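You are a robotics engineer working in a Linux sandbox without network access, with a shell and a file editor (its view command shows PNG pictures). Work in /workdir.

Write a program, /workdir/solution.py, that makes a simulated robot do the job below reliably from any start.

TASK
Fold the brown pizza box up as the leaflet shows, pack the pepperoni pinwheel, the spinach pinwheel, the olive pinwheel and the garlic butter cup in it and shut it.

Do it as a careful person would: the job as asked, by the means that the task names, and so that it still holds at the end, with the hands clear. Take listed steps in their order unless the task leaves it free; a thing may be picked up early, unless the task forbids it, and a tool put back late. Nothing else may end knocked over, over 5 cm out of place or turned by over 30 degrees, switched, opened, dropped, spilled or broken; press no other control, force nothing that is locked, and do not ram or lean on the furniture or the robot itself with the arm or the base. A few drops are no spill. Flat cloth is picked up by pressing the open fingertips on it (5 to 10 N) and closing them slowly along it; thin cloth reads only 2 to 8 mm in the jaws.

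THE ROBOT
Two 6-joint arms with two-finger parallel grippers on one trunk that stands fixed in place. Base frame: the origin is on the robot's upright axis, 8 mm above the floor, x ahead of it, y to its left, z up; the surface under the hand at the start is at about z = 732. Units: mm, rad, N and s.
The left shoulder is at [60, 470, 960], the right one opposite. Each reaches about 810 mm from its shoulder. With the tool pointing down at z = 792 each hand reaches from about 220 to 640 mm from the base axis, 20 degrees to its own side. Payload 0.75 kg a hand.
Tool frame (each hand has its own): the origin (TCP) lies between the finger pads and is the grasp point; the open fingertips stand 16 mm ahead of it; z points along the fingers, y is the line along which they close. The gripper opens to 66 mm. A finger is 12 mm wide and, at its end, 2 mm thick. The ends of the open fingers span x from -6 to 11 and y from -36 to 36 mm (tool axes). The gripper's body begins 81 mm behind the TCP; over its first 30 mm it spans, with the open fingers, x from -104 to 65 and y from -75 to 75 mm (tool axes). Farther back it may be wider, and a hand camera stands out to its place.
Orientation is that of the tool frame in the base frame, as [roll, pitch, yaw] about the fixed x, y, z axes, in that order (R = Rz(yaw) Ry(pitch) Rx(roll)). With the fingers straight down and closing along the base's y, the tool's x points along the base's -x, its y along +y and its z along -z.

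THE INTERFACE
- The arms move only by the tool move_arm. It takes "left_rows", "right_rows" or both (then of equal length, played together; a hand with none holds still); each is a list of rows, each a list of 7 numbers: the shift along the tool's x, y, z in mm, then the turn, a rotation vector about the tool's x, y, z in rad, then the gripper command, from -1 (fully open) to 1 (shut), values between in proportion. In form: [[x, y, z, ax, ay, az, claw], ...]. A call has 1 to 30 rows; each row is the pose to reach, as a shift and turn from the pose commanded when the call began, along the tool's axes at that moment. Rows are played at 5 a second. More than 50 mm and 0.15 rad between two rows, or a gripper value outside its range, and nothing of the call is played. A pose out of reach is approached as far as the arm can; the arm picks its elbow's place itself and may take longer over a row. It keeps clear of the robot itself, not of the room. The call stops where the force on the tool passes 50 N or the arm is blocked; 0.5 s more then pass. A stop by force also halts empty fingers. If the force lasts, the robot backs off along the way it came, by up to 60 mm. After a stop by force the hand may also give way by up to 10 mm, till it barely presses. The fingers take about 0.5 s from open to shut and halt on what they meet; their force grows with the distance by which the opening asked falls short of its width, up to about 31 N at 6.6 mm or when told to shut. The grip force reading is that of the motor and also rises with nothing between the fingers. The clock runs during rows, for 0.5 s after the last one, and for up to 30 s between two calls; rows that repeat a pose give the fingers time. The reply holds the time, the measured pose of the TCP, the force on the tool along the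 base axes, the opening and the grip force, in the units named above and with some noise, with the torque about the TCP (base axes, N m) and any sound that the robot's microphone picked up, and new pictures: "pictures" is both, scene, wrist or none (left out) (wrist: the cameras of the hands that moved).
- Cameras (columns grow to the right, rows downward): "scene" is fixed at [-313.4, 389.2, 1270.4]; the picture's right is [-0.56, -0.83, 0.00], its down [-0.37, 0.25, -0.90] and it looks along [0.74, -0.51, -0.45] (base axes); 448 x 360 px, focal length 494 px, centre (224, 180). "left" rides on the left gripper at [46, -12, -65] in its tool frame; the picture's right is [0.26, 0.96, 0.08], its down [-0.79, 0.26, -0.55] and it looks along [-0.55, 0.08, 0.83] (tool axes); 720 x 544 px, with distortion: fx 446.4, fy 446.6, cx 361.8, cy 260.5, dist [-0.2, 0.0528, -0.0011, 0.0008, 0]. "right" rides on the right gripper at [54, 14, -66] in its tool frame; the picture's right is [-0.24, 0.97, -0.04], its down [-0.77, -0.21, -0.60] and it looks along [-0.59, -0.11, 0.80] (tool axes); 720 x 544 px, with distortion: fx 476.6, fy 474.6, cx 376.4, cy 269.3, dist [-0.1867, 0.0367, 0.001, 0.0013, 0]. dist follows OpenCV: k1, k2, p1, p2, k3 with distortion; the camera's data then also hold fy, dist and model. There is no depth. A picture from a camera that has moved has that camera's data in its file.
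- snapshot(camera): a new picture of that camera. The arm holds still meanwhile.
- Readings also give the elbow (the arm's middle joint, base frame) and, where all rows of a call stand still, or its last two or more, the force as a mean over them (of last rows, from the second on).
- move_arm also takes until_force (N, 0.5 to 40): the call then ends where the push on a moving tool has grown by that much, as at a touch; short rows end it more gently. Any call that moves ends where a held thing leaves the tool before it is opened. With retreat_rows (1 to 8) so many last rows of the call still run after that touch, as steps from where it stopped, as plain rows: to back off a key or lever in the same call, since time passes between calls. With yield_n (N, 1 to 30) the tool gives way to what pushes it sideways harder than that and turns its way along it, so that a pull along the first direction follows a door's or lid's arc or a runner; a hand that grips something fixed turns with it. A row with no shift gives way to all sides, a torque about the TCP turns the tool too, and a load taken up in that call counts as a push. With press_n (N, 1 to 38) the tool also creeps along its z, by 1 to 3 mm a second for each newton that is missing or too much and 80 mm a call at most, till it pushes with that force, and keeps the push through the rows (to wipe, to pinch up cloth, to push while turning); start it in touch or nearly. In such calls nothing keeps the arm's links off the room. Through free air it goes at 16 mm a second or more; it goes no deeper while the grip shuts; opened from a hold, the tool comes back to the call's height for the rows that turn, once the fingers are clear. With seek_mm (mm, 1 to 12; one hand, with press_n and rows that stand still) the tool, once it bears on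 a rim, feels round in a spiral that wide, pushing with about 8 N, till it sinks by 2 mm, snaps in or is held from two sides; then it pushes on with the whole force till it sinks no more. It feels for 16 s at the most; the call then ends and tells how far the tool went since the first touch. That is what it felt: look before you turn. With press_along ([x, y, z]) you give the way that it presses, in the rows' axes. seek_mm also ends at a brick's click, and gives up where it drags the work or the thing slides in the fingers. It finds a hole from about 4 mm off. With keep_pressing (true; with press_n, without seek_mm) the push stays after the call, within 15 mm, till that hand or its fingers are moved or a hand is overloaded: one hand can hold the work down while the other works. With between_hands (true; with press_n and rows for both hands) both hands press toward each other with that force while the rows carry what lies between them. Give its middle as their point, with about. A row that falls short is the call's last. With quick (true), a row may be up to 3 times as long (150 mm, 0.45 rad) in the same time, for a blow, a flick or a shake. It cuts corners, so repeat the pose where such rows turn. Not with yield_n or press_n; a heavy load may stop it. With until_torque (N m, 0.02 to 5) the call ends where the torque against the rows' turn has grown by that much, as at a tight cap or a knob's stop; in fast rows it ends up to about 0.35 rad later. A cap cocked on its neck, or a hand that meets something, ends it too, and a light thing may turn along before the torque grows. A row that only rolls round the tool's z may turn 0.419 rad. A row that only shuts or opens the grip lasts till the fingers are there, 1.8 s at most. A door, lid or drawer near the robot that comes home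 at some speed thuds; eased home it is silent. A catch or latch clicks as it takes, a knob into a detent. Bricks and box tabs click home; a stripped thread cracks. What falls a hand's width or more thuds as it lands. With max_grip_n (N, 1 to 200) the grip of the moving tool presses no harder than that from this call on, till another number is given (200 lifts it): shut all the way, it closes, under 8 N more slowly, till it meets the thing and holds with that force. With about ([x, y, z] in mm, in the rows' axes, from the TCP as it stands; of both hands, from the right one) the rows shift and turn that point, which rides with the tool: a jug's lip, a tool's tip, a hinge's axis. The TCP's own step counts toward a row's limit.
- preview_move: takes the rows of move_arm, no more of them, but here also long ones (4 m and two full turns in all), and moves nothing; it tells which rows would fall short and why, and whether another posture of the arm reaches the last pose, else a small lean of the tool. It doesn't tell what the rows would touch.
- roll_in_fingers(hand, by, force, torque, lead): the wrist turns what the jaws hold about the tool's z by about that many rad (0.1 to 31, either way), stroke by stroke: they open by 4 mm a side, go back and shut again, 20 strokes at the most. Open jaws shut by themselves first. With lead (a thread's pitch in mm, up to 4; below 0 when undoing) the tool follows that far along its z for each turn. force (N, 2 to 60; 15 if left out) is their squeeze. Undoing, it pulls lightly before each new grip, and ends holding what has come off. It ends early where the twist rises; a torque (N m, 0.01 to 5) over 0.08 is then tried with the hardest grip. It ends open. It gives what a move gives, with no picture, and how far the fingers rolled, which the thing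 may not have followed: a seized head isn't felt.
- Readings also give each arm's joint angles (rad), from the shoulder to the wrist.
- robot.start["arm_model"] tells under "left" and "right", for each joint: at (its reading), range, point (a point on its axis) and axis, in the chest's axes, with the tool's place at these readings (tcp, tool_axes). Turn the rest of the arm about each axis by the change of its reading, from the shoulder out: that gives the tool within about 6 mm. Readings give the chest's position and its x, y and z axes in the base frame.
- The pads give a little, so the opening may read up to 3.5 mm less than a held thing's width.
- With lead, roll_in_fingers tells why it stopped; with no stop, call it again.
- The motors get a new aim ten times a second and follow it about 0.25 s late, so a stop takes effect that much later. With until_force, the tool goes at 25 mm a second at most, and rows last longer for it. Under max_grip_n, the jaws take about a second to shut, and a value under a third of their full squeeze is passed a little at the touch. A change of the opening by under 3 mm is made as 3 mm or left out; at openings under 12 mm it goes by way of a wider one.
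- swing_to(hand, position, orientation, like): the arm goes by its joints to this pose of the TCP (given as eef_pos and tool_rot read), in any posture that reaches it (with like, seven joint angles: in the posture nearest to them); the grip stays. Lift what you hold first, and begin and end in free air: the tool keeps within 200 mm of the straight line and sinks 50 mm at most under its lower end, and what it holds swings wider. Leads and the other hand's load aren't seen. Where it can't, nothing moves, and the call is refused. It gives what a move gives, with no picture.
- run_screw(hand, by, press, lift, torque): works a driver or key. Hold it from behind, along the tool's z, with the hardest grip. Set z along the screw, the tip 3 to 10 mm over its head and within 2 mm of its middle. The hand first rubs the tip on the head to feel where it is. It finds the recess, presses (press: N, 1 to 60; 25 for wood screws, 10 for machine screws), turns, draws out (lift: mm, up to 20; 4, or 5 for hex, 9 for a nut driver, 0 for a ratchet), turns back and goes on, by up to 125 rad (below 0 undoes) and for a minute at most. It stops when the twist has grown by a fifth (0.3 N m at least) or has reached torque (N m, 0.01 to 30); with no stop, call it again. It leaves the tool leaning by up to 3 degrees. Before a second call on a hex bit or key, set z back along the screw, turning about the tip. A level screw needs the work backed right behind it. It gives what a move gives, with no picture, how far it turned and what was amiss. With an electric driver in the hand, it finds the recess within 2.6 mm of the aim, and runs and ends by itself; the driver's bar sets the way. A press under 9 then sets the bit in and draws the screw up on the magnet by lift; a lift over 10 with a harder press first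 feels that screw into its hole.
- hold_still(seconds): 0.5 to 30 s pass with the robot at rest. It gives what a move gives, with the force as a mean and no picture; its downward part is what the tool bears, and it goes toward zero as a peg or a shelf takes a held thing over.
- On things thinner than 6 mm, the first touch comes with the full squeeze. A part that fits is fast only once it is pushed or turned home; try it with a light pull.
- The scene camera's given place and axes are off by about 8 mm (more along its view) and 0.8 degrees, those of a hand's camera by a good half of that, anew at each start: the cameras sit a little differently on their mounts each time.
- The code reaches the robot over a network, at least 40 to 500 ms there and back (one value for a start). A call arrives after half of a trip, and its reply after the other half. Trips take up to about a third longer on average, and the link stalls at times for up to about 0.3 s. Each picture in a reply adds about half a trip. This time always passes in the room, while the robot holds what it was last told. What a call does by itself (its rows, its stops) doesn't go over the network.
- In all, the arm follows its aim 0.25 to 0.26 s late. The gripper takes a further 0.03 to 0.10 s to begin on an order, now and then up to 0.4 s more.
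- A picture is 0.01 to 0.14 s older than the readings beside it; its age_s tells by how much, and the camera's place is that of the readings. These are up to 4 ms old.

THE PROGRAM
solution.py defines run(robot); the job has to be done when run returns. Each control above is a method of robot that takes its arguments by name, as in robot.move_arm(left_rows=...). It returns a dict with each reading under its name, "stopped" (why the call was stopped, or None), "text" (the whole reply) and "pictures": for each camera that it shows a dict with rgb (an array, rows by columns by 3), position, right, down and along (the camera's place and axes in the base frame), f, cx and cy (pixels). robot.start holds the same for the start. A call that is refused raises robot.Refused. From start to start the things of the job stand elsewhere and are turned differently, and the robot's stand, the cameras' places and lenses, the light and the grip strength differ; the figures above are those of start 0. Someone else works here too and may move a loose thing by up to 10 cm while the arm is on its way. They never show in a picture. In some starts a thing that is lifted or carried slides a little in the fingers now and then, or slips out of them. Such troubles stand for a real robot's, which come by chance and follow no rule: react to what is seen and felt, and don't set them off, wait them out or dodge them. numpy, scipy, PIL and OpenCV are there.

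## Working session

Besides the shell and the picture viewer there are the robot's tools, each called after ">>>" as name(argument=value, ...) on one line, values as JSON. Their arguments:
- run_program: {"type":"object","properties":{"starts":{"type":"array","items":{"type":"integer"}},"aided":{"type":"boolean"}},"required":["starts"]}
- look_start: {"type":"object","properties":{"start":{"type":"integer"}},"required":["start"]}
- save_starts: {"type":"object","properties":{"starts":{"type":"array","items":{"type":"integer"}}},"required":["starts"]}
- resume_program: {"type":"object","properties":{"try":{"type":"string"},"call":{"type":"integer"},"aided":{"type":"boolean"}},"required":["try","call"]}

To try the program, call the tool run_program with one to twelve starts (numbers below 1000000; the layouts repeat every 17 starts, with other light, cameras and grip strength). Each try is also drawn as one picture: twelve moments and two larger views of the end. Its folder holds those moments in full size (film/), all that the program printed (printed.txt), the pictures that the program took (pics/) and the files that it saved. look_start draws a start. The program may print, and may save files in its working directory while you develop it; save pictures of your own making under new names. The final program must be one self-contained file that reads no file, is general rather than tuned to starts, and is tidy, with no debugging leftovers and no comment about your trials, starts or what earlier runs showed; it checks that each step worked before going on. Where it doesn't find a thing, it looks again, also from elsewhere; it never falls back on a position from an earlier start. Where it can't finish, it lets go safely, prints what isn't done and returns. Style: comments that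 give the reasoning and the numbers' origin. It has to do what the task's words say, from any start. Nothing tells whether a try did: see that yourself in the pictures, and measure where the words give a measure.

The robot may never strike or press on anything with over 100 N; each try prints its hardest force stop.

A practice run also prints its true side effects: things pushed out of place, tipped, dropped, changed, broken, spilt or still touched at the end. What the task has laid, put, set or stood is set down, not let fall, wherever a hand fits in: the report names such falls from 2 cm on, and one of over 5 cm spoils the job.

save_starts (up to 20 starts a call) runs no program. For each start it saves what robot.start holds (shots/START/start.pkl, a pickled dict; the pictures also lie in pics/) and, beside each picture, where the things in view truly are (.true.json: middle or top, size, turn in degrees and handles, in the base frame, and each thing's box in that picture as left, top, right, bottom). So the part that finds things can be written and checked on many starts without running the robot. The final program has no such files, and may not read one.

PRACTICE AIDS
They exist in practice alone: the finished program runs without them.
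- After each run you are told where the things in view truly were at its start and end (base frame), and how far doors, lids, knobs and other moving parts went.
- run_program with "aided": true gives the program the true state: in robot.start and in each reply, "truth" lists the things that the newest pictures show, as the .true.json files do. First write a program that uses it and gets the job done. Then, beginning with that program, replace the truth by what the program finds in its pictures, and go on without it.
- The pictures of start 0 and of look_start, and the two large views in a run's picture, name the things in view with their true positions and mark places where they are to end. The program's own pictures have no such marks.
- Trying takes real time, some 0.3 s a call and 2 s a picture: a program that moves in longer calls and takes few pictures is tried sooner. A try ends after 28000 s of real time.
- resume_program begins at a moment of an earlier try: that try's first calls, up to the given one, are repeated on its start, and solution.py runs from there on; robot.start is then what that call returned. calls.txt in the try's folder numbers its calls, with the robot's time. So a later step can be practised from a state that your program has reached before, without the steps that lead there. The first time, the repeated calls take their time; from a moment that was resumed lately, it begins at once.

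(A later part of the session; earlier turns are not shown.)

>>> run_program(starts=[120,121,122,123,126,131,132,133], aided=true)

```text
start 120: the program ran to its end; ended at 534 s after 254 calls; force stops 0; side effects: none; picture: runs/053_start120/film.png
truly, at the start (base frame, mm): brown pizza box middle [345.0, -270.0, 751.0], turned 179.0 degrees; pepperoni pinwheel middle [613.0, -96.0, 760.0], turned 67.0 degrees; brown pizza box inside top [345.0, -272.0, 753.0], turned 179.0 degrees; spinach pinwheel middle [459.0, 129.0, 760.0], turned -42.0 degrees; olive pinwheel middle [411.0, -7.0, 760.0], turned -5.0 degrees; garlic butter cup middle [283.0, -8.0, 760.0], turned 86.0 degrees; brown pizza box left back ear middle [459.0, -394.0, 751.0], turned to 0.0 degrees (shut 90.0, open 0.0); brown pizza box back wall middle [342.0, -392.0, 751.0], turned to -0.0 degrees (shut 90.0, open 0.0); brown pizza box left side middle [462.0, -272.0, 751.0], turned to 0.0 degrees (shut 90.0, open 0.0); brown pizza box left lid wing middle [447.0, -515.0, 751.0], turned to 0.0 degrees (shut 90.0, open 0.0); brown pizza box lid middle [340.0, -509.0, 751.0], turned to 0.0 degrees (shut 90.0, open 0.0); brown pizza box inner wall middle [348.0, -91.0, 751.0], turned to 0.0 degrees (shut 90.0, open 0.0); brown pizza box wall top middle [348.0, -119.0, 751.0], turned to -0.0 degrees (shut 90.0, open 0.0); brown pizza box right back ear middle [225.0, -390.0, 751.0], turned to 0.0 degrees (shut 90.0, open 0.0); brown pizza box front wall middle [347.0, -148.0, 751.0], turned to -0.0 degrees (shut 90.0, open 0.0); brown pizza box right lid wing middle [233.0, -511.0, 751.0], turned to 0.0 degrees (shut 90.0, open 0.0)
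truly, at the end (base frame, mm): brown pizza box middle [345.0, -270.0, 751.0], turned 179.0 degrees; pepperoni pinwheel middle [613.0, -96.0, 760.0], turned 67.0 degrees; brown pizza box inside top [345.0, -272.0, 753.0], turned 179.0 degrees; spinach pinwheel middle [573.0, 393.0, 760.0], turned -10.0 degrees; olive pinwheel middle [494.0, 395.0, 760.0], turned 35.0 degrees; garlic butter cup middle [411.0, 394.0, 760.0], turned 139.0 degrees; brown pizza box left front ear middle [464.0, -150.0, 751.0], turned to -0.0 degrees (shut 90.0, open 0.0); brown pizza box front wall middle [347.0, -148.0, 751.0], turned to -0.0 degrees (shut 90.0, open 0.0); brown pizza box left side middle [462.0, -272.0, 751.0], turned to 0.0 degrees (shut 90.0, open 0.0); brown pizza box wall top middle [348.0, -119.0, 751.0], turned to -0.0 degrees (shut 90.0, open 0.0); brown pizza box inner wall middle [348.0, -91.0, 751.0], turned to 0.0 degrees (shut 90.0, open 0.0); brown pizza box right front ear middle [230.0, -145.0, 751.0], turned to -0.0 degrees (shut 90.0, open 0.0); brown pizza box left back ear middle [459.0, -394.0, 751.0], turned to 0.0 degrees (shut 90.0, open 0.0); brown pizza box right side middle [228.0, -268.0, 751.0], turned to 0.0 degrees (shut 90.0, open 0.0); brown pizza box back wall middle [342.0, -392.0, 751.0], turned to -0.0 degrees (shut 90.0, open 0.0); pizza box leaflet middle [711.0, -353.0, 883.0], turned -92.0 degrees
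truly, parts that move: brown pizza box left back ear turns from 90 (shut) to 0 (open) degrees: 0 at the start, 0 to 0 on the way, 0 at the end; brown pizza box back wall turns from 90 (shut) to 0 (open) degrees: -0 at the start, -0 to -0 on the way, -0 at the end; brown pizza box left side turns from 90 (shut) to 0 (open) degrees: 0 at the start, 0 to 0 on the way, 0 at the end; brown pizza box left lid wing turns from 90 (shut) to 0 (open) degrees: 0 at the start, 0 to 0 on the way, 0 at the end; brown pizza box lid turns from 90 (shut) to 0 (open) degrees: 0 at the start, 0 to 0 on the way, 0 at the end; brown pizza box inner wall turns from 90 (shut) to 0 (open) degrees: 0 at the start, 0 to 0 on the way, 0 at the end; brown pizza box wall top turns from 90 (shut) to 0 (open) degrees: -0 at the start, -0 to -0 on the way, -0 at the end; brown pizza box right back ear turns from 90 (shut) to 0 (open) degrees: 0 at the start, 0 to 0 on the way, 0 at the end

start 121: the program ran to its end; ended at 542 s after 238 calls; force stops 3, the hardest at 54 N; side effects: side order inner is still touched; side order flap is still touched; picture: runs/053_start121/film.png
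truly, at the start (base frame, mm): brown pizza box middle [401.0, -199.0, 733.0], turned -171.0 degrees; pepperoni pinwheel middle [393.0, 88.0, 742.0], turned 67.0 degrees; brown pizza box inside top [401.0, -201.0, 735.0], turned -171.0 degrees; spinach pinwheel middle [531.0, 28.0, 742.0], turned -34.0 degrees; olive pinwheel middle [521.0, 147.0, 742.0], turned -123.0 degrees; brown pizza box front wall middle [382.0, -78.0, 733.0], turned to -0.0 degrees (shut 90.0, open 0.0); brown pizza box wall top middle [377.0, -50.0, 733.0], turned to -0.0 degrees (shut 90.0, open 0.0); brown pizza box right side middle [285.0, -217.0, 733.0], turned to 0.0 degrees (shut 90.0, open 0.0); brown pizza box inner wall middle [373.0, -22.0, 733.0], turned to 0.0 degrees (shut 90.0, open 0.0); brown pizza box left side middle [517.0, -180.0, 733.0], turned to 0.0 degrees (shut 90.0, open 0.0); brown pizza box left front ear middle [497.0, -59.0, 733.0], turned to -0.0 degrees (shut 90.0, open 0.0); brown pizza box back wall middle [420.0, -320.0, 733.0], turned to -0.0 degrees (shut 90.0, open 0.0); brown pizza box right back ear middle [305.0, -338.0, 733.0], turned to 0.0 degrees (shut 90.0, open 0.0); brown pizza box left back ear middle [536.0, -301.0, 733.0], turned to 0.0 degrees (shut 90.0, open 0.0); brown pizza box lid middle [439.0, -435.0, 733.0], turned to 0.0 degrees (shut 90.0, open 0.0); brown pizza box right lid wing middle [334.0, -456.0, 733.0], turned to 0.0 degrees (shut 90.0, open 0.0)
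truly, at the end (base frame, mm): brown pizza box middle [382.0, -13.0, 733.0], turned 176.0 degrees; brown pizza box lid flap middle [356.0, -364.0, 734.0], turned to -0.0 degrees (shut 90.0, open 0.0); brown pizza box inner wall middle [394.0, 166.0, 734.0], turned to -0.0 degrees (shut 90.0, open 0.0); brown pizza box wall top middle [392.0, 137.0, 734.0], turned to -0.0 degrees (shut 90.0, open 0.0); brown pizza box front wall middle [390.0, 109.0, 733.0], turned to 0.2 degrees (shut 90.0, open 0.0); brown pizza box left front ear middle [485.0, 102.0, 759.0], turned to -0.7 degrees (shut 90.0, open 0.0); brown pizza box lid middle [364.0, -252.0, 734.0], turned to 0.1 degrees (shut 90.0, open 0.0); brown pizza box right front ear middle [293.0, 116.0, 758.0], turned to -7.1 degrees (shut 90.0, open 0.0); brown pizza box left lid wing middle [471.0, -263.0, 734.0], turned to 0.0 degrees (shut 90.0, open 0.0); brown pizza box left side middle [476.0, -20.0, 759.0], turned to 83.6 degrees (shut 90.0, open 0.0); brown pizza box right side middle [288.0, -7.0, 759.0], turned to 84.8 degrees (shut 90.0, open 0.0); brown pizza box back wall middle [373.0, -135.0, 733.0], turned to 0.0 degrees (shut 90.0, open 0.0); brown pizza box left back ear middle [467.0, -142.0, 759.0], turned to -0.7 degrees (shut 90.0, open 0.0); pizza box leaflet middle [749.0, -165.0, 864.0], turned -85.0 degrees
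truly, parts that move: brown pizza box front wall turns from 90 (shut) to 0 (open) degrees: -0 at the start, -0 to 0.4 on the way, 0.2 at the end; brown pizza box wall top turns from 90 (shut) to 0 (open) degrees: -0 at the start, -0.1 to -0 on the way, -0 at the end; brown pizza box right side turns from 90 (shut) to 0 (open) degrees: 0 at the start, 0 to 143 on the way, 84.8 at the end; brown pizza box inner wall turns from 90 (shut) to 0 (open) degrees: 0 at the start, 0 to 0 on the way, -0 at the end; brown pizza box left side turns from 90 (shut) to 0 (open) degrees: 0 at the start, 0 to 141.2 on the way, 83.6 at the end; brown pizza box left front ear turns from 90 (shut) to 0 (open) degrees: -0 at the start, -13.8 to -0 on the way, -0.7 at the end; brown pizza box back wall turns from 90 (shut) to 0 (open) degrees: -0 at the start, -0 to 0.2 on the way, 0 at the end; brown pizza box right back ear turns from 90 (shut) to 0 (open) degrees: 0 at the start, -19 to 0 on the way, -7 at the end

start 122: the program ran to its end; ended at 566 s after 245 calls; force stops 0; side effects: none; picture: runs/053_start122/film.png
truly, at the start (base frame, mm): brown pizza box middle [360.0, -194.0, 741.0], turned 173.0 degrees; pepperoni pinwheel middle [554.0, -15.0, 750.0], turned 12.0 degrees; brown pizza box inside top [360.0, -196.0, 743.0], turned 173.0 degrees; spinach pinwheel middle [535.0, 83.0, 750.0], turned -54.0 degrees; olive pinwheel middle [447.0, 57.0, 750.0], turned -76.0 degrees; garlic butter cup middle [286.0, 87.0, 751.0], turned -168.0 degrees; brown pizza box left side middle [477.0, -209.0, 741.0], turned to 0.0 degrees (shut 90.0, open 0.0); brown pizza box back wall middle [345.0, -315.0, 741.0], turned to -0.0 degrees (shut 90.0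, open 0.0); brown pizza box left back ear middle [461.0, -330.0, 741.0], turned to 0.0 degrees (shut 90.0, open 0.0); brown pizza box front wall middle [376.0, -73.0, 741.0], turned to -0.0 degrees (shut 90.0, open 0.0); brown pizza box left front ear middle [492.0, -87.0, 741.0], turned to -0.0 degrees (shut 90.0, open 0.0); brown pizza box right side middle [244.0, -179.0, 741.0], turned to 0.0 degrees (shut 90.0, open 0.0); pizza box leaflet middle [648.0, -302.0, 872.0], turned -87.0 degrees; brown pizza box wall top middle [379.0, -44.0, 741.0], turned to -0.0 degrees (shut 90.0, open 0.0); brown pizza box inner wall middle [383.0, -16.0, 741.0], turned to 0.0 degrees (shut 90.0, open 0.0); brown pizza box right front ear middle [260.0, -58.0, 741.0], turned to -0.0 degrees (shut 90.0, open 0.0)
truly, at the end (base frame, mm): brown pizza box middle [360.0, -194.0, 741.0], turned 173.0 degrees; pepperoni pinwheel middle [554.0, -15.0, 750.0], turned 12.0 degrees; brown pizza box inside top [360.0, -196.0, 743.0], turned 173.0 degrees; spinach pinwheel middle [492.0, 397.0, 750.0], turned -24.0 degrees; olive pinwheel middle [416.0, 397.0, 750.0], turned -40.0 degrees; garlic butter cup middle [570.0, 398.0, 751.0], turned -117.0 degrees; brown pizza box front wall middle [376.0, -73.0, 741.0], turned to -0.0 degrees (shut 90.0, open 0.0); brown pizza box left front ear middle [492.0, -87.0, 741.0], turned to -0.0 degrees (shut 90.0, open 0.0); brown pizza box wall top middle [379.0, -44.0, 741.0], turned to -0.0 degrees (shut 90.0, open 0.0); brown pizza box inner wall middle [383.0, -16.0, 741.0], turned to 0.0 degrees (shut 90.0, open 0.0); brown pizza box left side middle [477.0, -209.0, 741.0], turned to 0.0 degrees (shut 90.0, open 0.0); brown pizza box right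 front ear middle [260.0, -58.0, 741.0], turned to -0.0 degrees (shut 90.0, open 0.0); brown pizza box right side middle [244.0, -179.0, 741.0], turned to 0.0 degrees (shut 90.0, open 0.0); brown pizza box back wall middle [345.0, -315.0, 741.0], turned to -0.0 degrees (shut 90.0, open 0.0); brown pizza box left back ear middle [461.0, -330.0, 741.0], turned to 0.0 degrees (shut 90.0, open 0.0); pizza box leaflet middle [648.0, -302.0, 872.0], turned -87.0 degrees
truly, parts that move: brown pizza box left side turns from 90 (shut) to 0 (open) degrees: 0 at the start, 0 to 0 on the way, 0 at the end; brown pizza box back wall turns from 90 (shut) to 0 (open) degrees: -0 at the start, -0 to -0 on the way, -0 at the end; brown pizza box left back ear turns from 90 (shut) to 0 (open) degrees: 0 at the start, 0 to 0 on the way, 0 at the end; brown pizza box front wall turns from 90 (shut) to 0 (open) degrees: -0 at the start, -0 to -0 on the way, -0 at the end; brown pizza box left front ear turns from 90 (shut) to 0 (open) degrees: -0 at the start, -0 to -0 on the way, -0 at the end; brown pizza box right side turns from 90 (shut) to 0 (open) degrees: 0 at the start, 0 to 0 on the way, 0 at the end; brown pizza box wall top turns from 90 (shut) to 0 (open) degrees: -0 at the start, -0 to -0 on the way, -0 at the end; brown pizza box inner wall turns from 90 (shut) to 0 (open) degrees: 0 at the start, 0 to 0 on the way, 0 at the end

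start 123: the program ran to its end; ended at 475 s after 194 calls; force stops 3, the hardest at 61 N; side effects: the hand isn't clear of butter cup; picture: runs/053_start123/film.png
truly, at the start (base frame, mm): brown pizza box middle [421.0, -136.0, 745.0], turned -170.0 degrees; pepperoni pinwheel middle [293.0, 83.0, 753.0], turned 144.0 degrees; brown pizza box inside top [421.0, -138.0, 747.0], turned -170.0 degrees; spinach pinwheel middle [373.0, 191.0, 753.0], turned 77.0 degrees; olive pinwheel middle [643.0, 177.0, 753.0], turned -59.0 degrees; garlic butter cup middle [454.0, 173.0, 754.0], turned -47.0 degrees; brown pizza box right front ear middle [285.0, -35.0, 745.0], turned to -0.0 degrees (shut 90.0, open 0.0); brown pizza box right side middle [306.0, -156.0, 745.0], turned to 0.0 degrees (shut 90.0, open 0.0); brown pizza box front wall middle [401.0, -16.0, 745.0], turned to -0.0 degrees (shut 90.0, open 0.0); brown pizza box wall top middle [396.0, 13.0, 745.0], turned to -0.0 degrees (shut 90.0, open 0.0); brown pizza box inner wall middle [391.0, 41.0, 745.0], turned to 0.0 degrees (shut 90.0, open 0.0); brown pizza box right back ear middle [326.0, -276.0, 745.0], turned to 0.0 degrees (shut 90.0, open 0.0); brown pizza box back wall middle [442.0, -257.0, 745.0], turned to -0.0 degrees (shut 90.0, open 0.0); brown pizza box left front ear middle [516.0, 4.0, 745.0], turned to -0.0 degrees (shut 90.0, open 0.0); brown pizza box left side middle [537.0, -116.0, 745.0], turned to 0.0 degrees (shut 90.0, open 0.0); brown pizza box left back ear middle [557.0, -237.0, 745.0], turned to 0.0 degrees (shut 90.0, open 0.0)
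truly, at the end (base frame, mm): brown pizza box middle [370.0, 119.0, 745.0], turned -178.0 degrees; brown pizza box inside top [370.0, 117.0, 747.0], turned -178.0 degrees; spinach pinwheel middle [564.0, 400.0, 753.0], turned 111.0 degrees; olive pinwheel middle [486.0, 399.0, 753.0], turned -26.0 degrees; garlic butter cup middle [403.0, 397.0, 754.0], turned -23.0 degrees; brown pizza box lid flap middle [382.0, -233.0, 745.0], turned to -0.0 degrees (shut 90.0, open 0.0); brown pizza box inner wall middle [364.0, 298.0, 745.0], turned to -0.0 degrees (shut 90.0, open 0.0); brown pizza box wall top middle [365.0, 270.0, 745.0], turned to -0.1 degrees (shut 90.0, open 0.0); brown pizza box front wall middle [366.0, 241.0, 745.0], turned to 0.1 degrees (shut 90.0, open 0.0); brown pizza box left front ear middle [463.0, 244.0, 770.0], turned to -4.7 degrees (shut 90.0, open 0.0); brown pizza box lid middle [378.0, -121.0, 745.0], turned to 0.0 degrees (shut 90.0, open 0.0); brown pizza box left lid wing middle [485.0, -121.0, 745.0], turned to 0.0 degrees (shut 90.0, open 0.0); brown pizza box right front ear middle [249.0, 237.0, 745.0], turned to 0.0 degrees (shut 90.0, open 0.0); brown pizza box right lid wing middle [271.0, -127.0, 745.0], turned to 0.0 degrees (shut 90.0, open 0.0); brown pizza box left side middle [464.0, 122.0, 771.0], turned to 84.5 degrees (shut 90.0, open 0.0); brown pizza box back wall middle [374.0, -4.0, 745.0], turned to -0.0 degrees (shut 90.0, open 0.0)
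truly, parts that move: brown pizza box right front ear turns from 90 (shut) to 0 (open) degrees: -0 at the start, -0 to -0 on the way, 0 at the end; brown pizza box right side turns from 90 (shut) to 0 (open) degrees: 0 at the start, 0 to 0 on the way, 0 at the end; brown pizza box front wall turns from 90 (shut) to 0 (open) degrees: -0 at the start, -0 to 0.1 on the way, 0.1 at the end; brown pizza box wall top turns from 90 (shut) to 0 (open) degrees: -0 at the start, -0.1 to -0 on the way, -0.1 at the end; brown pizza box inner wall turns from 90 (shut) to 0 (open) degrees: 0 at the start, 0 to 0 on the way, -0 at the end; brown pizza box right back ear turns from 90 (shut) to 0 (open) degrees: 0 at the start, 0 to 0 on the way, 0 at the end; brown pizza box back wall turns from 90 (shut) to 0 (open) degrees: -0 at the start, -0 to -0 on the way, -0 at the end; brown pizza box left front ear turns from 90 (shut) to 0 (open) degrees: -0 at the start, -16.6 to -0 on the way, -4.7 at the end

start 126: the program ran to its end; ended at 940 s after 388 calls; force stops 0; side effects: none; picture: runs/053_start126/film.png
truly, at the start (base frame, mm): brown pizza box middle [450.0, -235.0, 743.0], turned 176.0 degrees; pepperoni pinwheel middle [432.0, 153.0, 752.0], turned 10.0 degrees; brown pizza box inside top [450.0, -237.0, 745.0], turned 176.0 degrees; spinach pinwheel middle [550.0, 144.0, 752.0], turned 178.0 degrees; olive pinwheel middle [624.0, 138.0, 752.0], turned 91.0 degrees; garlic butter cup middle [331.0, 94.0, 752.0], turned -84.0 degrees; brown pizza box right front ear middle [342.0, -105.0, 743.0], turned to -0.0 degrees (shut 90.0, open 0.0); brown pizza box right side middle [333.0, -227.0, 743.0], turned to 0.0 degrees (shut 90.0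, open 0.0); brown pizza box front wall middle [459.0, -113.0, 743.0], turned to -0.0 degrees (shut 90.0, open 0.0); brown pizza box wall top middle [461.0, -85.0, 743.0], turned to -0.0 degrees (shut 90.0, open 0.0); brown pizza box inner wall middle [463.0, -56.0, 743.0], turned to 0.0 degrees (shut 90.0, open 0.0); brown pizza box right back ear middle [325.0, -348.0, 743.0], turned to 0.0 degrees (shut 90.0, open 0.0); brown pizza box back wall middle [441.0, -357.0, 743.0], turned to -0.0 degrees (shut 90.0, open 0.0); brown pizza box left front ear middle [576.0, -122.0, 743.0], turned to -0.0 degrees (shut 90.0, open 0.0); brown pizza box left side middle [567.0, -244.0, 743.0], turned to 0.0 degrees (shut 90.0, open 0.0); brown pizza box right lid wing middle [326.0, -470.0, 743.0], turned to 0.0 degrees (shut 90.0, open 0.0)
truly, at the end (base frame, mm): brown pizza box middle [382.0, -11.0, 743.0], turned -180.0 degrees; pepperoni pinwheel middle [574.0, 397.0, 752.0], turned 42.0 degrees; brown pizza box inside top [382.0, -12.0, 745.0], turned -180.0 degrees; spinach pinwheel middle [493.0, 398.0, 752.0], turned -153.0 degrees; olive pinwheel middle [411.0, 397.0, 752.0], turned 140.0 degrees; garlic butter cup middle [572.0, 480.0, 752.0], turned -29.0 degrees; brown pizza box lid flap middle [384.0, -362.0, 744.0], turned to 0.0 degrees (shut 90.0, open 0.0); brown pizza box lid middle [383.0, -250.0, 743.0], turned to -0.0 degrees (shut 90.0, open 0.0); brown pizza box right lid wing middle [276.0, -254.0, 744.0], turned to 1.0 degrees (shut 90.0, open 0.0); brown pizza box left lid wing middle [490.0, -253.0, 744.0], turned to 0.0 degrees (shut 90.0, open 0.0); brown pizza box back wall middle [383.0, -133.0, 743.0], turned to -0.0 degrees (shut 90.0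, open 0.0); brown pizza box right back ear middle [319.0, -107.0, 770.0], turned to 83.5 degrees (shut 90.0, open 0.0); brown pizza box wall top middle [382.0, 83.0, 795.0], turned to 78.4 degrees (shut 90.0, open 0.0); brown pizza box left back ear middle [446.0, -108.0, 770.0], turned to 80.8 degrees (shut 90.0, open 0.0); brown pizza box front wall middle [382.0, 86.0, 769.0], turned to 89.6 degrees (shut 90.0, open 0.0); brown pizza box right front ear middle [319.0, 82.0, 770.0], turned to 89.8 degrees (shut 90.0, open 0.0)
truly, parts that move: brown pizza box right front ear turns from 90 (shut) to 0 (open) degrees: -0 at the start, -22 to 138.2 on the way, 89.8 at the end; brown pizza box right side turns from 90 (shut) to 0 (open) degrees: 0 at the start, 0 to 144 on the way, 88.6 at the end; brown pizza box front wall turns from 90 (shut) to 0 (open) degrees: -0 at the start, -0 to 91.5 on the way, 89.6 at the end; brown pizza box wall top turns from 90 (shut) to 0 (open) degrees: -0 at the start, -0.2 to 97.3 on the way, 78.4 at the end; brown pizza box inner wall turns from 90 (shut) to 0 (open) degrees: 0 at the start, -0.2 to 108.7 on the way, 100.6 at the end; brown pizza box right back ear turns from 90 (shut) to 0 (open) degrees: 0 at the start, -22 to 141.8 on the way, 83.5 at the end; brown pizza box back wall turns from 90 (shut) to 0 (open) degrees: -0 at the start, -0.2 to 1.6 on the way, -0 at the end; brown pizza box left front ear turns from 90 (shut) to 0 (open) degrees: -0 at the start, -18.5 to 136.5 on the way, 89.6 at the end

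start 131: the program ran to its end; ended at 339 s after 140 calls; force stops 3, the hardest at 62 N; side effects: none; picture: runs/053_start131/film.png
truly, at the start (base frame, mm): brown pizza box middle [317.0, -238.0, 732.0], turned -179.0 degrees; pepperoni pinwheel middle [260.0, 156.0, 740.0], turned 62.0 degrees; brown pizza box inside top [317.0, -240.0, 733.0], turned -179.0 degrees; spinach pinwheel middle [506.0, -52.0, 740.0], turned 142.0 degrees; olive pinwheel middle [354.0, 138.0, 740.0], turned 163.0 degrees; garlic butter cup middle [500.0, 40.0, 740.0], turned 139.0 degrees; brown pizza box left back ear middle [437.0, -357.0, 732.0], turned to 0.0 degrees (shut 90.0, open 0.0); brown pizza box left side middle [435.0, -235.0, 732.0], turned to 0.0 degrees (shut 90.0, open 0.0); brown pizza box back wall middle [321.0, -361.0, 732.0], turned to -0.0 degrees (shut 90.0, open 0.0); brown pizza box left lid wing middle [431.0, -478.0, 732.0], turned to 0.0 degrees (shut 90.0, open 0.0); brown pizza box lid middle [324.0, -478.0, 732.0], turned to 0.0 degrees (shut 90.0, open 0.0); brown pizza box inner wall middle [313.0, -59.0, 732.0], turned to 0.0 degrees (shut 90.0, open 0.0); brown pizza box left front ear middle [431.0, -113.0, 732.0], turned to -0.0 degrees (shut 90.0, open 0.0); pizza box leaflet middle [693.0, -206.0, 863.0], turned -86.0 degrees; brown pizza box wall top middle [314.0, -87.0, 732.0], turned to -0.0 degrees (shut 90.0, open 0.0); brown pizza box front wall middle [314.0, -116.0, 732.0], turned to -0.0 degrees (shut 90.0, open 0.0)
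truly, at the end (base frame, mm): brown pizza box middle [309.0, -33.0, 732.0], turned -170.0 degrees; brown pizza box inside top [309.0, -35.0, 733.0], turned -170.0 degrees; brown pizza box lid flap middle [369.0, -380.0, 732.0], turned to -0.0 degrees (shut 90.0, open 0.0); brown pizza box inner wall middle [278.0, 143.0, 732.0], turned to -0.0 degrees (shut 90.0, open 0.0); brown pizza box wall top middle [283.0, 116.0, 732.0], turned to 0.0 degrees (shut 90.0, open 0.0); brown pizza box front wall middle [288.0, 87.0, 732.0], turned to 0.1 degrees (shut 90.0, open 0.0); brown pizza box lid middle [350.0, -269.0, 732.0], turned to 0.0 degrees (shut 90.0, open 0.0); brown pizza box left front ear middle [403.0, 107.0, 732.0], turned to 0.0 degrees (shut 90.0, open 0.0); brown pizza box left lid wing middle [456.0, -254.0, 732.0], turned to 0.0 degrees (shut 90.0, open 0.0); brown pizza box right lid wing middle [245.0, -291.0, 732.0], turned to 0.0 degrees (shut 90.0, open 0.0); brown pizza box left side middle [424.0, -13.0, 732.0], turned to 0.0 degrees (shut 90.0, open 0.0); brown pizza box back wall middle [330.0, -154.0, 732.0], turned to -0.0 degrees (shut 90.0, open 0.0); brown pizza box left back ear middle [445.0, -133.0, 732.0], turned to 0.0 degrees (shut 90.0, open 0.0); pizza box leaflet middle [693.0, -206.0, 863.0], turned -86.0 degrees
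truly, parts that move: brown pizza box left back ear turns from 90 (shut) to 0 (open) degrees: 0 at the start, 0 to 0 on the way, 0 at the end; brown pizza box left side turns from 90 (shut) to 0 (open) degrees: 0 at the start, 0 to 0 on the way, 0 at the end; brown pizza box back wall turns from 90 (shut) to 0 (open) degrees: -0 at the start, -0 to -0 on the way, -0 at the end; brown pizza box left lid wing turns from 90 (shut) to 0 (open) degrees: 0 at the start, 0 to 0 on the way, 0 at the end; brown pizza box lid turns from 90 (shut) to 0 (open) degrees: 0 at the start, 0 to 0 on the way, 0 at the end; brown pizza box inner wall turns from 90 (shut) to 0 (open) degrees: 0 at the start, 0 to 0 on the way, -0 at the end; brown pizza box left front ear turns from 90 (shut) to 0 (open) degrees: -0 at the start, -0 to -0 on the way, 0 at the end; brown pizza box wall top turns from 90 (shut) to 0 (open) degrees: -0 at the start, -0 to -0 on the way, 0 at the end

start 132: the program ran to its end; ended at 200 s after 86 calls; force stops 0; side effects: none; picture: runs/053_start132/film.png
truly, at the start (base frame, mm): brown pizza box middle [363.0, -160.0, 741.0], turned 168.0 degrees; pepperoni pinwheel middle [622.0, 97.0, 750.0], turned -43.0 degrees; brown pizza box inside top [363.0, -162.0, 743.0], turned 168.0 degrees; spinach pinwheel middle [399.0, 116.0, 750.0], turned -44.0 degrees; olive pinwheel middle [508.0, 143.0, 750.0], turned 52.0 degrees; garlic butter cup middle [587.0, 10.0, 750.0], turned 171.0 degrees; brown pizza box right side middle [248.0, -136.0, 741.0], turned to 0.0 degrees (shut 90.0, open 0.0); brown pizza box back wall middle [339.0, -280.0, 741.0], turned to -0.0 degrees (shut 90.0, open 0.0); brown pizza box right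 back ear middle [224.0, -256.0, 741.0], turned to 0.0 degrees (shut 90.0, open 0.0); brown pizza box inner wall middle [399.0, 16.0, 741.0], turned to 0.0 degrees (shut 90.0, open 0.0); brown pizza box right front ear middle [273.0, -16.0, 741.0], turned to -0.0 degrees (shut 90.0, open 0.0); brown pizza box wall top middle [394.0, -12.0, 741.0], turned to -0.0 degrees (shut 90.0, open 0.0); brown pizza box front wall middle [388.0, -40.0, 741.0], turned to -0.0 degrees (shut 90.0, open 0.0); brown pizza box left side middle [478.0, -183.0, 741.0], turned to 0.0 degrees (shut 90.0, open 0.0); brown pizza box left back ear middle [453.0, -303.0, 741.0], turned to 0.0 degrees (shut 90.0, open 0.0); brown pizza box lid middle [315.0, -394.0, 741.0], turned to 0.0 degrees (shut 90.0, open 0.0)
truly, at the end (base frame, mm): brown pizza box middle [363.0, -160.0, 741.0], turned 168.0 degrees; pepperoni pinwheel middle [622.0, 97.0, 750.0], turned -43.0 degrees; brown pizza box inside top [363.0, -162.0, 743.0], turned 168.0 degrees; spinach pinwheel middle [487.0, 395.0, 750.0], turned -3.0 degrees; olive pinwheel middle [562.0, 398.0, 750.0], turned 80.0 degrees; garlic butter cup middle [587.0, 10.0, 750.0], turned 171.0 degrees; brown pizza box back wall middle [339.0, -280.0, 741.0], turned to -0.0 degrees (shut 90.0, open 0.0); brown pizza box lid middle [315.0, -394.0, 741.0], turned to 0.0 degrees (shut 90.0, open 0.0); brown pizza box left lid wing middle [419.0, -419.0, 741.0], turned to 0.0 degrees (shut 90.0, open 0.0); brown pizza box left back ear middle [453.0, -303.0, 741.0], turned to 0.0 degrees (shut 90.0, open 0.0); brown pizza box right lid wing middle [209.0, -376.0, 741.0], turned to 0.0 degrees (shut 90.0, open 0.0); brown pizza box right back ear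 middle [224.0, -256.0, 741.0], turned to 0.0 degrees (shut 90.0, open 0.0); brown pizza box lid flap middle [292.0, -504.0, 741.0], turned to 0.0 degrees (shut 90.0, open 0.0); brown pizza box left side middle [478.0, -183.0, 741.0], turned to 0.0 degrees (shut 90.0, open 0.0); brown pizza box right side middle [248.0, -136.0, 741.0], turned to 0.0 degrees (shut 90.0, open 0.0); brown pizza box inner wall middle [399.0, 16.0, 741.0], turned to 0.0 degrees (shut 90.0, open 0.0)
truly, parts that move: brown pizza box right side turns from 90 (shut) to 0 (open) degrees: 0 at the start, 0 to 0 on the way, 0 at the end; brown pizza box back wall turns from 90 (shut) to 0 (open) degrees: -0 at the start, -0 to -0 on the way, -0 at the end; brown pizza box right back ear turns from 90 (shut) to 0 (open) degrees: 0 at the start, 0 to 0 on the way, 0 at the end; brown pizza box inner wall turns from 90 (shut) to 0 (open) degrees: 0 at the start, 0 to 0 on the way, 0 at the end; brown pizza box right front ear turns from 90 (shut) to 0 (open) degrees: -0 at the start, -0 to -0 on the way, -0 at the end; brown pizza box wall top turns from 90 (shut) to 0 (open) degrees: -0 at the start, -0 to -0 on the way, -0 at the end; brown pizza box front wall turns from 90 (shut) to 0 (open) degrees: -0 at the start, -0 to -0 on the way, -0 at the end; brown pizza box left side turns from 90 (shut) to 0 (open) degrees: 0 at the start, 0 to 0 on the way, 0 at the end

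start 133: the program ran to its end; ended at 1632 s after 605 calls; force stops 0; side effects: none; picture: runs/053_start133/film.png
truly, at the start (base frame, mm): brown pizza box middle [431.0, -347.0, 746.0], turned -179.0 degrees; pepperoni pinwheel middle [553.0, -27.0, 754.0], turned 121.0 degrees; brown pizza box inside top [431.0, -349.0, 747.0], turned -179.0 degrees; spinach pinwheel middle [377.0, -7.0, 754.0], turned 100.0 degrees; olive pinwheel middle [568.0, -145.0, 754.0], turned -20.0 degrees; garlic butter cup middle [299.0, -93.0, 756.0], turned 71.0 degrees; brown pizza box back wall middle [433.0, -469.0, 746.0], turned to -0.0 degrees (shut 90.0, open 0.0); pizza box leaflet middle [677.0, -409.0, 877.0], turned -87.0 degrees; brown pizza box left side middle [548.0, -344.0, 746.0], turned to 0.0 degrees (shut 90.0, open 0.0); brown pizza box left back ear middle [550.0, -466.0, 746.0], turned to 0.0 degrees (shut 90.0, open 0.0); brown pizza box right side middle [314.0, -349.0, 746.0], turned to 0.0 degrees (shut 90.0, open 0.0); brown pizza box right back ear middle [316.0, -471.0, 746.0], turned to 0.0 degrees (shut 90.0, open 0.0); brown pizza box inner wall middle [427.0, -167.0, 746.0], turned to 0.0 degrees (shut 90.0, open 0.0); brown pizza box front wall middle [428.0, -225.0, 746.0], turned to -0.0 degrees (shut 90.0, open 0.0); brown pizza box lid middle [436.0, -586.0, 746.0], turned to 0.0 degrees (shut 90.0, open 0.0); brown pizza box right front ear middle [311.0, -227.0, 746.0], turned to -0.0 degrees (shut 90.0, open 0.0)
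truly, at the end (base frame, mm): brown pizza box middle [391.0, 73.0, 746.0], turned -179.0 degrees; brown pizza box wall top middle [389.0, 167.0, 797.0], turned to 88.7 degrees (shut 90.0, open 0.0); brown pizza box front wall middle [388.0, 170.0, 772.0], turned to 89.4 degrees (shut 90.0, open 0.0); brown pizza box lid flap middle [389.0, 158.0, 780.0], turned to 88.1 degrees (shut 90.0, open 0.0); brown pizza box lid middle [391.0, 66.0, 799.0], turned to 91.3 degrees (shut 90.0, open 0.0); brown pizza box right lid wing middle [303.0, 68.0, 779.0], turned to 87.9 degrees (shut 90.0, open 0.0); brown pizza box right side middle [299.0, 71.0, 772.0], turned to 89.4 degrees (shut 90.0, open 0.0); brown pizza box left lid wing middle [478.0, 72.0, 779.0], turned to 89.8 degrees (shut 90.0, open 0.0); brown pizza box left side middle [483.0, 75.0, 772.0], turned to 89.4 degrees (shut 90.0, open 0.0); pizza box leaflet middle [677.0, -409.0, 877.0], turned -87.0 degrees; brown pizza box back wall middle [393.0, -25.0, 772.0], turned to 87.4 degrees (shut 90.0, open 0.0)
truly, parts that move: brown pizza box back wall turns from 90 (shut) to 0 (open) degrees: -0 at the start, -0 to 90.5 on the way, 87.4 at the end; brown pizza box left side turns from 90 (shut) to 0 (open) degrees: 0 at the start, 0 to 137.8 on the way, 89.4 at the end; brown pizza box left back ear turns from 90 (shut) to 0 (open) degrees: 0 at the start, -6.7 to 139.3 on the way, 89.4 at the end; brown pizza box right side turns from 90 (shut) to 0 (open) degrees: 0 at the start, 0 to 139.9 on the way, 89.4 at the end; brown pizza box right back ear turns from 90 (shut) to 0 (open) degrees: 0 at the start, -11 to 142.8 on the way, 89.4 at the end; brown pizza box inner wall turns from 90 (shut) to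 0 (open) degrees: 0 at the start, 0 to 112.3 on the way, 90.5 at the end; brown pizza box front wall turns from 90 (shut) to 0 (open) degrees: -0 at the start, -0 to 93.6 on the way, 89.4 at the end; brown pizza box lid turns from 90 (shut) to 0 (open) degrees: 0 at the start, -1.1 to 91.6 on the way, 91.3 at the end
```

```bash
cd /workdir; for d in runs/053*; do echo "== $d"; grep -E '^(TROUBLE|CRASH)|^   #|Error|Failed' $d/printed.txt | cut -c1-330 | sed "s/(the readings are from after the stop); the commanded pose is now the measured one//; s/('attempt', [0-9]*), //" | head -9; done
```

```text
== runs/053_start120
TROUBLE 114 a piece does not stay in the hand [('clear_table', 1557), ('bring', 1551)]
TROUBLE 184 a piece does not stay in the hand [('clear_table', 1557), ('bring', 1551)]
CRASH Traceback (most recent call last):
    raise Failed("a piece does not stay in the hand")
<run_path>.Failed: a piece does not stay in the hand
== runs/053_start121
   # 206 ['stopped in row 19 (right hand): the force on the tool passed its limit at 50 N ']
TROUBLE 206 stopped in row 19 (right hand): the force on the tool passed its limit at 50 N  [('<lambda>', 1597), ('fold_ears', 1204), ('move_box', 1071), ('slide', 1053)]
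   # 222 ['stopped in row 16 (right hand): the force on the tool passed its limit at 54 N ']
TROUBLE 222 stopped in row 16 (right hand): the force on the tool passed its limit at 54 N  [('<lambda>', 1597), ('fold_ears', 1204), ('move_box', 1071), ('slide', 1053)]
   # 238 ['stopped in row 14 (right hand): the force on the tool passed its limit at 54 N ']
CRASH Traceback (most recent call last):
    raise Failed(stop or "a pose was out of reach")
<run_path>.Failed: stopped in row 14 (right hand): the force on the tool passed its limit at 54 N 
== runs/053_start122
TROUBLE 111 a piece does not stay in the hand [('clear_table', 1557), ('bring', 1551)]
TROUBLE 178 a piece does not stay in the hand [('clear_table', 1557), ('bring', 1551)]
CRASH Traceback (most recent call last):
    raise Failed("a piece does not stay in the hand")
<run_path>.Failed: a piece does not stay in the hand
== runs/053_start123
   # 160 ['stopped in row 12 (left hand): the force on the tool passed its limit at 60 N ']
TROUBLE 160 stopped in row 12 (left hand): the force on the tool passed its limit at 60 N  [('<lambda>', 1596), ('raise_side', 1182), ('move_box', 1071), ('slide', 1053)]
   # 177 ['stopped in row 12 (left hand): the force on the tool passed its limit at 50 N ']
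TROUBLE 177 stopped in row 12 (left hand): the force on the tool passed its limit at 50 N  [('<lambda>', 1596), ('raise_side', 1182), ('move_box', 1071), ('slide', 1053)]
   # 194 ['stopped in row 12 (left hand): the force on the tool passed its limit at 61 N ']
CRASH Traceback (most recent call last):
    raise Failed(stop or "a pose was out of reach")
<run_path>.Failed: stopped in row 12 (left hand): the force on the tool passed its limit at 61 N 
== runs/053_start126
   # 340 ['stopped in row 8 (left hand): the held thing left the tool; the commanded pose is now the measured one']
TROUBLE 368 the tabs do not click into their slots [('roll_over', 1266), ('lock_tabs', 1293)]
CRASH Traceback (most recent call last):
    raise Failed("the tabs do not click into their slots")
<run_path>.Failed: the tabs do not click into their slots
    raise Failed("the box cannot be made out")
<run_path>.Failed: the box cannot be made out
== runs/053_start131
   # 108 ['stopped in row 6 (left hand): the force on the tool passed its limit at 54 N ']
TROUBLE 108 stopped in row 6 (left hand): the force on the tool passed its limit at 54 N  [('centre_blank', 1580), ('move_box', 1071), ('slide', 1053), ('lplay', 1703)]
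   # 124 ['stopped in row 10 (left hand): the force on the tool passed its limit at 62 N ']
TROUBLE 124 stopped in row 10 (left hand): the force on the tool passed its limit at 62 N  [('centre_blank', 1580), ('move_box', 1071), ('slide', 1053), ('lplay', 1703)]
   # 140 ['stopped in row 8 (left hand): the force on the tool passed its limit at 56 N ']
CRASH Traceback (most recent call last):
    raise Failed(stop or "a pose was out of reach")
<run_path>.Failed: stopped in row 8 (left hand): the force on the tool passed its limit at 56 N 
== runs/053_start132
TROUBLE 52 a piece lies where neither hand can take it [('clear_table', 1557), ('bring', 1540)]
TROUBLE 69 a piece lies where neither hand can take it [('clear_table', 1557), ('bring', 1540)]
CRASH Traceback (most recent call last):
    raise Failed("a piece lies where neither hand can take it")
<run_path>.Failed: a piece lies where neither hand can take it
== runs/053_start133
   # 343 ['heard: click, click']
```

```bash
cd /workdir && ./lg 053_121 '^.20[2-4][] ]' '^TROUBLE' 230 | head -8; ./lg 053_123 '^.15[6-8][] ]' '^TROUBLE' 230| head -8;  ./lg 053_131 'STEP centre' '^TROUBLE' 230| head -22; grep -h "P slide" runs/053_start133/printed.txt | cut -c1-170 | sed 's/  */ /g' | head -9
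```

```text
[202 451s] P move_box:1068 l[15 184 73] d[-0.2 0.9 -0.2] F[1 -1 3] g66/0.2 r[16 -350 75] d[0.9 -1.8 1.3] F[2 1 2] g66/0.1 | 415 17 733 yaw -10 fS=84 nS=85 nFE=-7 nBE=-7
[204] L move_box:1069 n93 0.87 e[1.2 -1.8 0.3] fS:90/84 fFE:-8/-1 fBE:-7/-1 nS:80/85
[205 454s] P slide:1041 l[14 183 14] d[-0.6 -0.8 -1.6] F[-1 1 7] g65/0.0 r[15 -350 3] d[0.4 -1.5 0.3] F[1 -1 14] g66/0.0
 # 206 ['stopped in row 19 (right hand): the force on the tool passed its limit at 50 N (the readings are from after the stop); the commanded pose is now the measured one']
[206 459s] P slide:1053 l[-15 162 15] d[22.1 27.6 -0.2] F[-6 2 1] g66/0.2 r[18 -351 4] d[-37.9 17.7 0.7] F[-0 1 7] g66/0.1 | 397 5 734 yaw -7
TROUBLE 206 stopped in row 19 (right hand): the force on the tool passed its limit at 50 N (the readings are from after the stop); the commanded pose is now the measured one [('attempt', 1613), ('<lambda>', 1597), ('fold_ears', 12
[156 377s] P move_box:1068 l[15 185 73] d[-0.1 1.7 -1] F[2 0 2] g66/0.1 r[16 -348 73] d[1 0 -0.2] F[2 2 2] g66/0.0 | 371 111 745 yaw 2 fS=84 fFE=-5 fBE=-5
[158] L move_box:1069 n99 0.88 e[0.1 -0.6 -0]
[159 381s] P slide:1041 l[14 185 15] d[-1.5 1.5 -0.3] F[-3 2 15] g65/0.0 r[13 -350 -1] d[-2 -1.6 -4] F[1 -1 8] g66/0.0
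 # 160 ['stopped in row 12 (left hand): the force on the tool passed its limit at 60 N (the readings are from after the stop); the commanded pose is now the measured one']
[160 384s] P slide:1053 l[15 184 15] d[-78.9 108.8 -0.3] F[0 4 8] g66/0.1 r[9 -339 1] d[13.5 88.2 -2] F[-5 -3 2] g66/0.1 | 371 116 745 yaw 2
TROUBLE 160 stopped in row 12 (left hand): the force on the tool passed its limit at 60 N (the readings are from after the stop); the commanded pose is now the measured one [('attempt', 1613), ('<lambda>', 1596), ('raise_side', 11
STEP centre call 89
[90 213s] P move_box:1068 l[14 184 74] d[-1.2 0.3 0.7] F[0 -1 2] g66/0.0 r[15 -348 72] d[-0.5 -0 -1.5] F[-4 3 1] g66/0.1 | 318 -239 732 yaw 1
[92] L move_box:1069 n116 0.77 e[-1.3 0.4 -0]
[93 217s] P slide:1041 l[14 185 13] d[-1 1.8 -2.4] F[-3 7 10] g66/0.0 r[13 -349 0] d[-1.7 -0.9 -2.9] F[2 -0 2] g66/0.0
[95 229s] P slide:1053 l[80 517 13] d[-3.3 -0.5 -2.3] F[2 -3 -3] g66/0.1 r[70 13 2] d[-3.1 7 -0.6] F[-4 -4 5] g66/0.3 | 313 -54 732 yaw 10
[96 231s] P slide:1055 l[15 184 96] d[0.2 0.6 0.7] F[0 -1 -4] g66/0.1 r[15 -350 82] d[-0.3 -2 -1.3] F[-1 -1 -4] g66/0.1 | 313 -56 732 yaw 10
[98 231s] L FAIL move_box:1072<centre_blank:1580
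[102] L look:975 n320 0.78 e[2 -0.2 -0]
[104 252s] P move_box:1068 l[15 185 74] d[0.2 1.1 0.3] F[2 -1 2] g66/0.1 r[16 -348 72] d[0.7 -0.2 -1.5] F[1 1 3] g66/0.0
[106] L move_box:1069 n113 0.85 e[-0.2 -0.2 -0]
[107 256s] P slide:1041 l[13 185 13] d[-1.6 1.2 -2.3] F[-5 3 7] g66/0.0 r[13 -348 0] d[-2.3 -0 -2.5] F[3 0 3] g66/0.0
 # 108 ['stopped in row 6 (left hand): the force on the tool passed its limit at 54 N (the readings are from after the stop); the commanded pose is now the measured one']
[108 258s] P slide:1053 l[14 184 13] d[-116.9 -133.6 -2.5] F[-4 5 10] g66/0.1 r[12 -339 -0] d[-30.4 -152.6 -3.2] F[1 1 1] g66/0.0 | 313 -51 732 yaw 10
TROUBLE 108 stopped in row 6 (left hand): the force on the tool passed its limit at 54 N (the readings are from after the stop); the commanded pose is now the measured one [('attempt', 1613), ('centre_blank', 1580), ('move_box', 1
[99 266s] P slide:1041 r[ 13. -347. -1.] d[-1.9 1. -4.2] F[-2. 1. 6.] g66/0.4 | 431 -347 746 yaw 1 
[100 270s] P slide:1053 r[ 14. -258. 0.] d[-1. 10.6 -2.9] F[ 5. -6. -0.] g66/0.3 | 427 -266 746 yaw 2 
[101 272s] P slide:1055 r[ 16. -349. 83.] d[ 0.9 -1.2 0.2] F[ 1. -0. -3.] g66/0.1 | 427 -266 746 yaw 2 
[105 278s] P slide:1041 r[ 13. -346. -1.] d[-1.6 2.4 -3.6] F[0. 0. 6.] g66/0.0 | 427 -266 746 yaw 2 
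[106 283s] P slide:1053 r[ 13. -259. 1.] d[-2.1 8.9 -2.5] F[ 5. -6. 1.] g66/0.7 | 423 -186 746 yaw 2 
[107 285s] P slide:1055 r[ 15. -349. 84.] d[ 0.1 -0.5 0.9] F[ 0. 1. -4.] g66/0.1 | 423 -182 746 yaw 2 
[112 296s] P slide:1041 l[ 14. 184. 14.] d[-0.6 0.4 -1.9] F[1. 1. 8.] g65/0.0 r[ 13. -347. -0.] d[-1.6 1. -3.3] F[ 1. -2. 8.] g66/0.1 | 423 -182 746 yaw 2 
[114 307s] P slide:1053 l[-17. 461. 14.] d[-0.6 1.9 -1.3] F[ 4. -0. -1.] g66/0.0 r[-39. -51. 1.] d[-3.3 1.1 -2.4] F[ -5. -12. 6.] g66/0.5 | 373 105 746 yaw -0 
[115 309s] P slide:1055 l[ 15. 183. 95.] d[-0.1 -0.5 -0.5] F[ 0. -0. -4.] g66/0.0 r[ 16. -348. 83.] d[ 0.9 0.3 -0.1] F[-0. 0. -4.] g66/0.0 | 373 106 746 yaw -0 
```

```bash
cd /workdir && sed -n 100,110p runs/053_start131/calls.txt | cut -c1-400; ls runs/053_start131 | head; ls runs/053_start131/film | head -3
```

```text
100 235.1 s snapshot
101 238.9 s move_arm
102 239.0 s snapshot
103 244.9 s move_arm
104 251.6 s move_arm
105 251.8 s snapshot
106 252.0 s snapshot
107 255.8 s move_arm
108 257.6 s move_arm
109 258.5 s swing_to
110 259.3 s swing_to
after_begin.pkl
after_clear.pkl
calls.txt
film
film.png
pics
printed.txt
solution.py
w0031_food.pkl
w0034_food.pkl
00_0s.png
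01_22s.png
02_46s.png
```

```bash
cd /workdir && ./lg 053_120 '^.5[4-9][] ]' '^TROUBLE' 200 | head -14; echo; ./lg 053_122 '^.5[4-9][] ]' '^TROUBLE' 200| head -14; echo; ./lg 053_132 'STEP clear' '^TROUBLE' 200| grep FOOD | head -3
```

```text
[54] FOOD 1v [492 397]oli[-1.8 -1.1] [568 395]spi[-4.6 -0.9]
[55 128s] P bring:1542 r[4 -66 162] d[-2.3 -0.5 0] F[-5 -2 -1] g66/0.2 | 345 -270 751 yaw -1
[56 132s] P bring:1544 l[-76 277 63] d[-0.8 -0 -0.1] F[-4 9 0] g66/0.0
[57] FOOD 1v [284 -9]gar[1.4 -3.3]
[58 135s] P carry:1509 l[-67 257 4] d[-1.5 -1.1 1.3] F[2 -2 2] g66/0.0
[59 138s] P carry:1510 l[-67 258 2] d[-1.6 -0.3 -0.2] F[-1 1 3] g46/2.1
[60 139s] P carry:1520 l[-67 258 33] d[-0.9 -0.3 -1] F[-2 0 -3] g46/2.6
[61 143s] P carry:1520 l[53 663 32] d[0.4 -0.8 -1.1] F[-6 2 0] g46/2.4
[62 144s] P carry:1520 l[53 664 2] d[0.8 0.1 0.4] F[2 -1 4] g46/2.1
[63 147s] P carry:1525 l[52 665 67] d[0.1 1.1 -1.6] F[-1 0 -4] g66/0.1
[64] FOOD 1v [490 396]oli[-3.6 -1.6] [568 395]spi[-4.8 -1.2] [411 396]gar[-0 -1.2]
[65 155s] P bring:1542 l[-7 595 161] d[-0.9 -0.1 -0.5] F[6 -2 -2] g66/0.0
[66 159s] P bring:1544 r[252 171 64] d[-0.1 0.7 0.2] F[3 0 2] g66/0.0
[67] FOOD 1v

[54] FOOD 1v [442 56]oli[-2 -0.7] [547 -15]pep[-3.2 0.5]
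[55 132s] P carry:1509 l[51 259 1] d[-1.7 0.1 -1.1] F[-1 2 2] g66/0.0 | 360 -194 741 yaw -7
[56 135s] P carry:1510 l[50 260 -2] d[-2.8 0.7 -4] F[-8 8 2] g52/2.7
[57 136s] P carry:1520 l[52 258 33] d[-0.7 -1.2 -0.8] F[-2 1 -4] g52/2.7
[58 140s] P carry:1520 l[-22 591 34] d[1.1 0.5 0.5] F[8 -2 -4] g52/2.9
[59 141s] P carry:1520 l[-24 593 1] d[-1.2 2.1 -0.7] F[2 -0 2] g52/3.1
[60 144s] P carry:1525 l[-24 592 68] d[-1 1.1 -0.5] F[-1 -0 -4] g66/0.1
[61] FOOD 1v [412 397]oli[-2.9 -0.1] [487 396]spi[-3.9 -0.2] [570 396]gar[1.1 -1]
[62 152s] P bring:1542 l[-74 515 171] d[-0.3 -0.3 -0.3] F[5 -2 -1] g66/0.1
[63 157s] P bring:1544 r[160 193 66] d[-0.2 1.6 2.6] F[2 2 2] g66/0.0
[64] FOOD 1v
[66] FOOD 2v [546 -15]pep[-4.2 0.5]
[67 164s] P bring:1542 l[-75 515 170] d[-1 -0.7 -1.2] F[-6 4 -1] g66/0.0
[68 167s] P bring:1544 r[157 192 62] d[-0.4 -1.1 -1.8] F[-8 -7 3] g66/0.1

[31] FOOD 12v [407 114]spi[-2.2 -3.3] [630 95]pep[-1.9 0.8] [516 139]oli[-2.2 -3.3] [596 12]gar[1.3 4.2]
[35] FOOD 1v [514 142]oli[-3.9 -0] [627 96]pep[-4.7 1.3] [595 6]gar[0.3 -2]
[42] FOOD 1v [570 396]oli[-7.2 -0.3]
```

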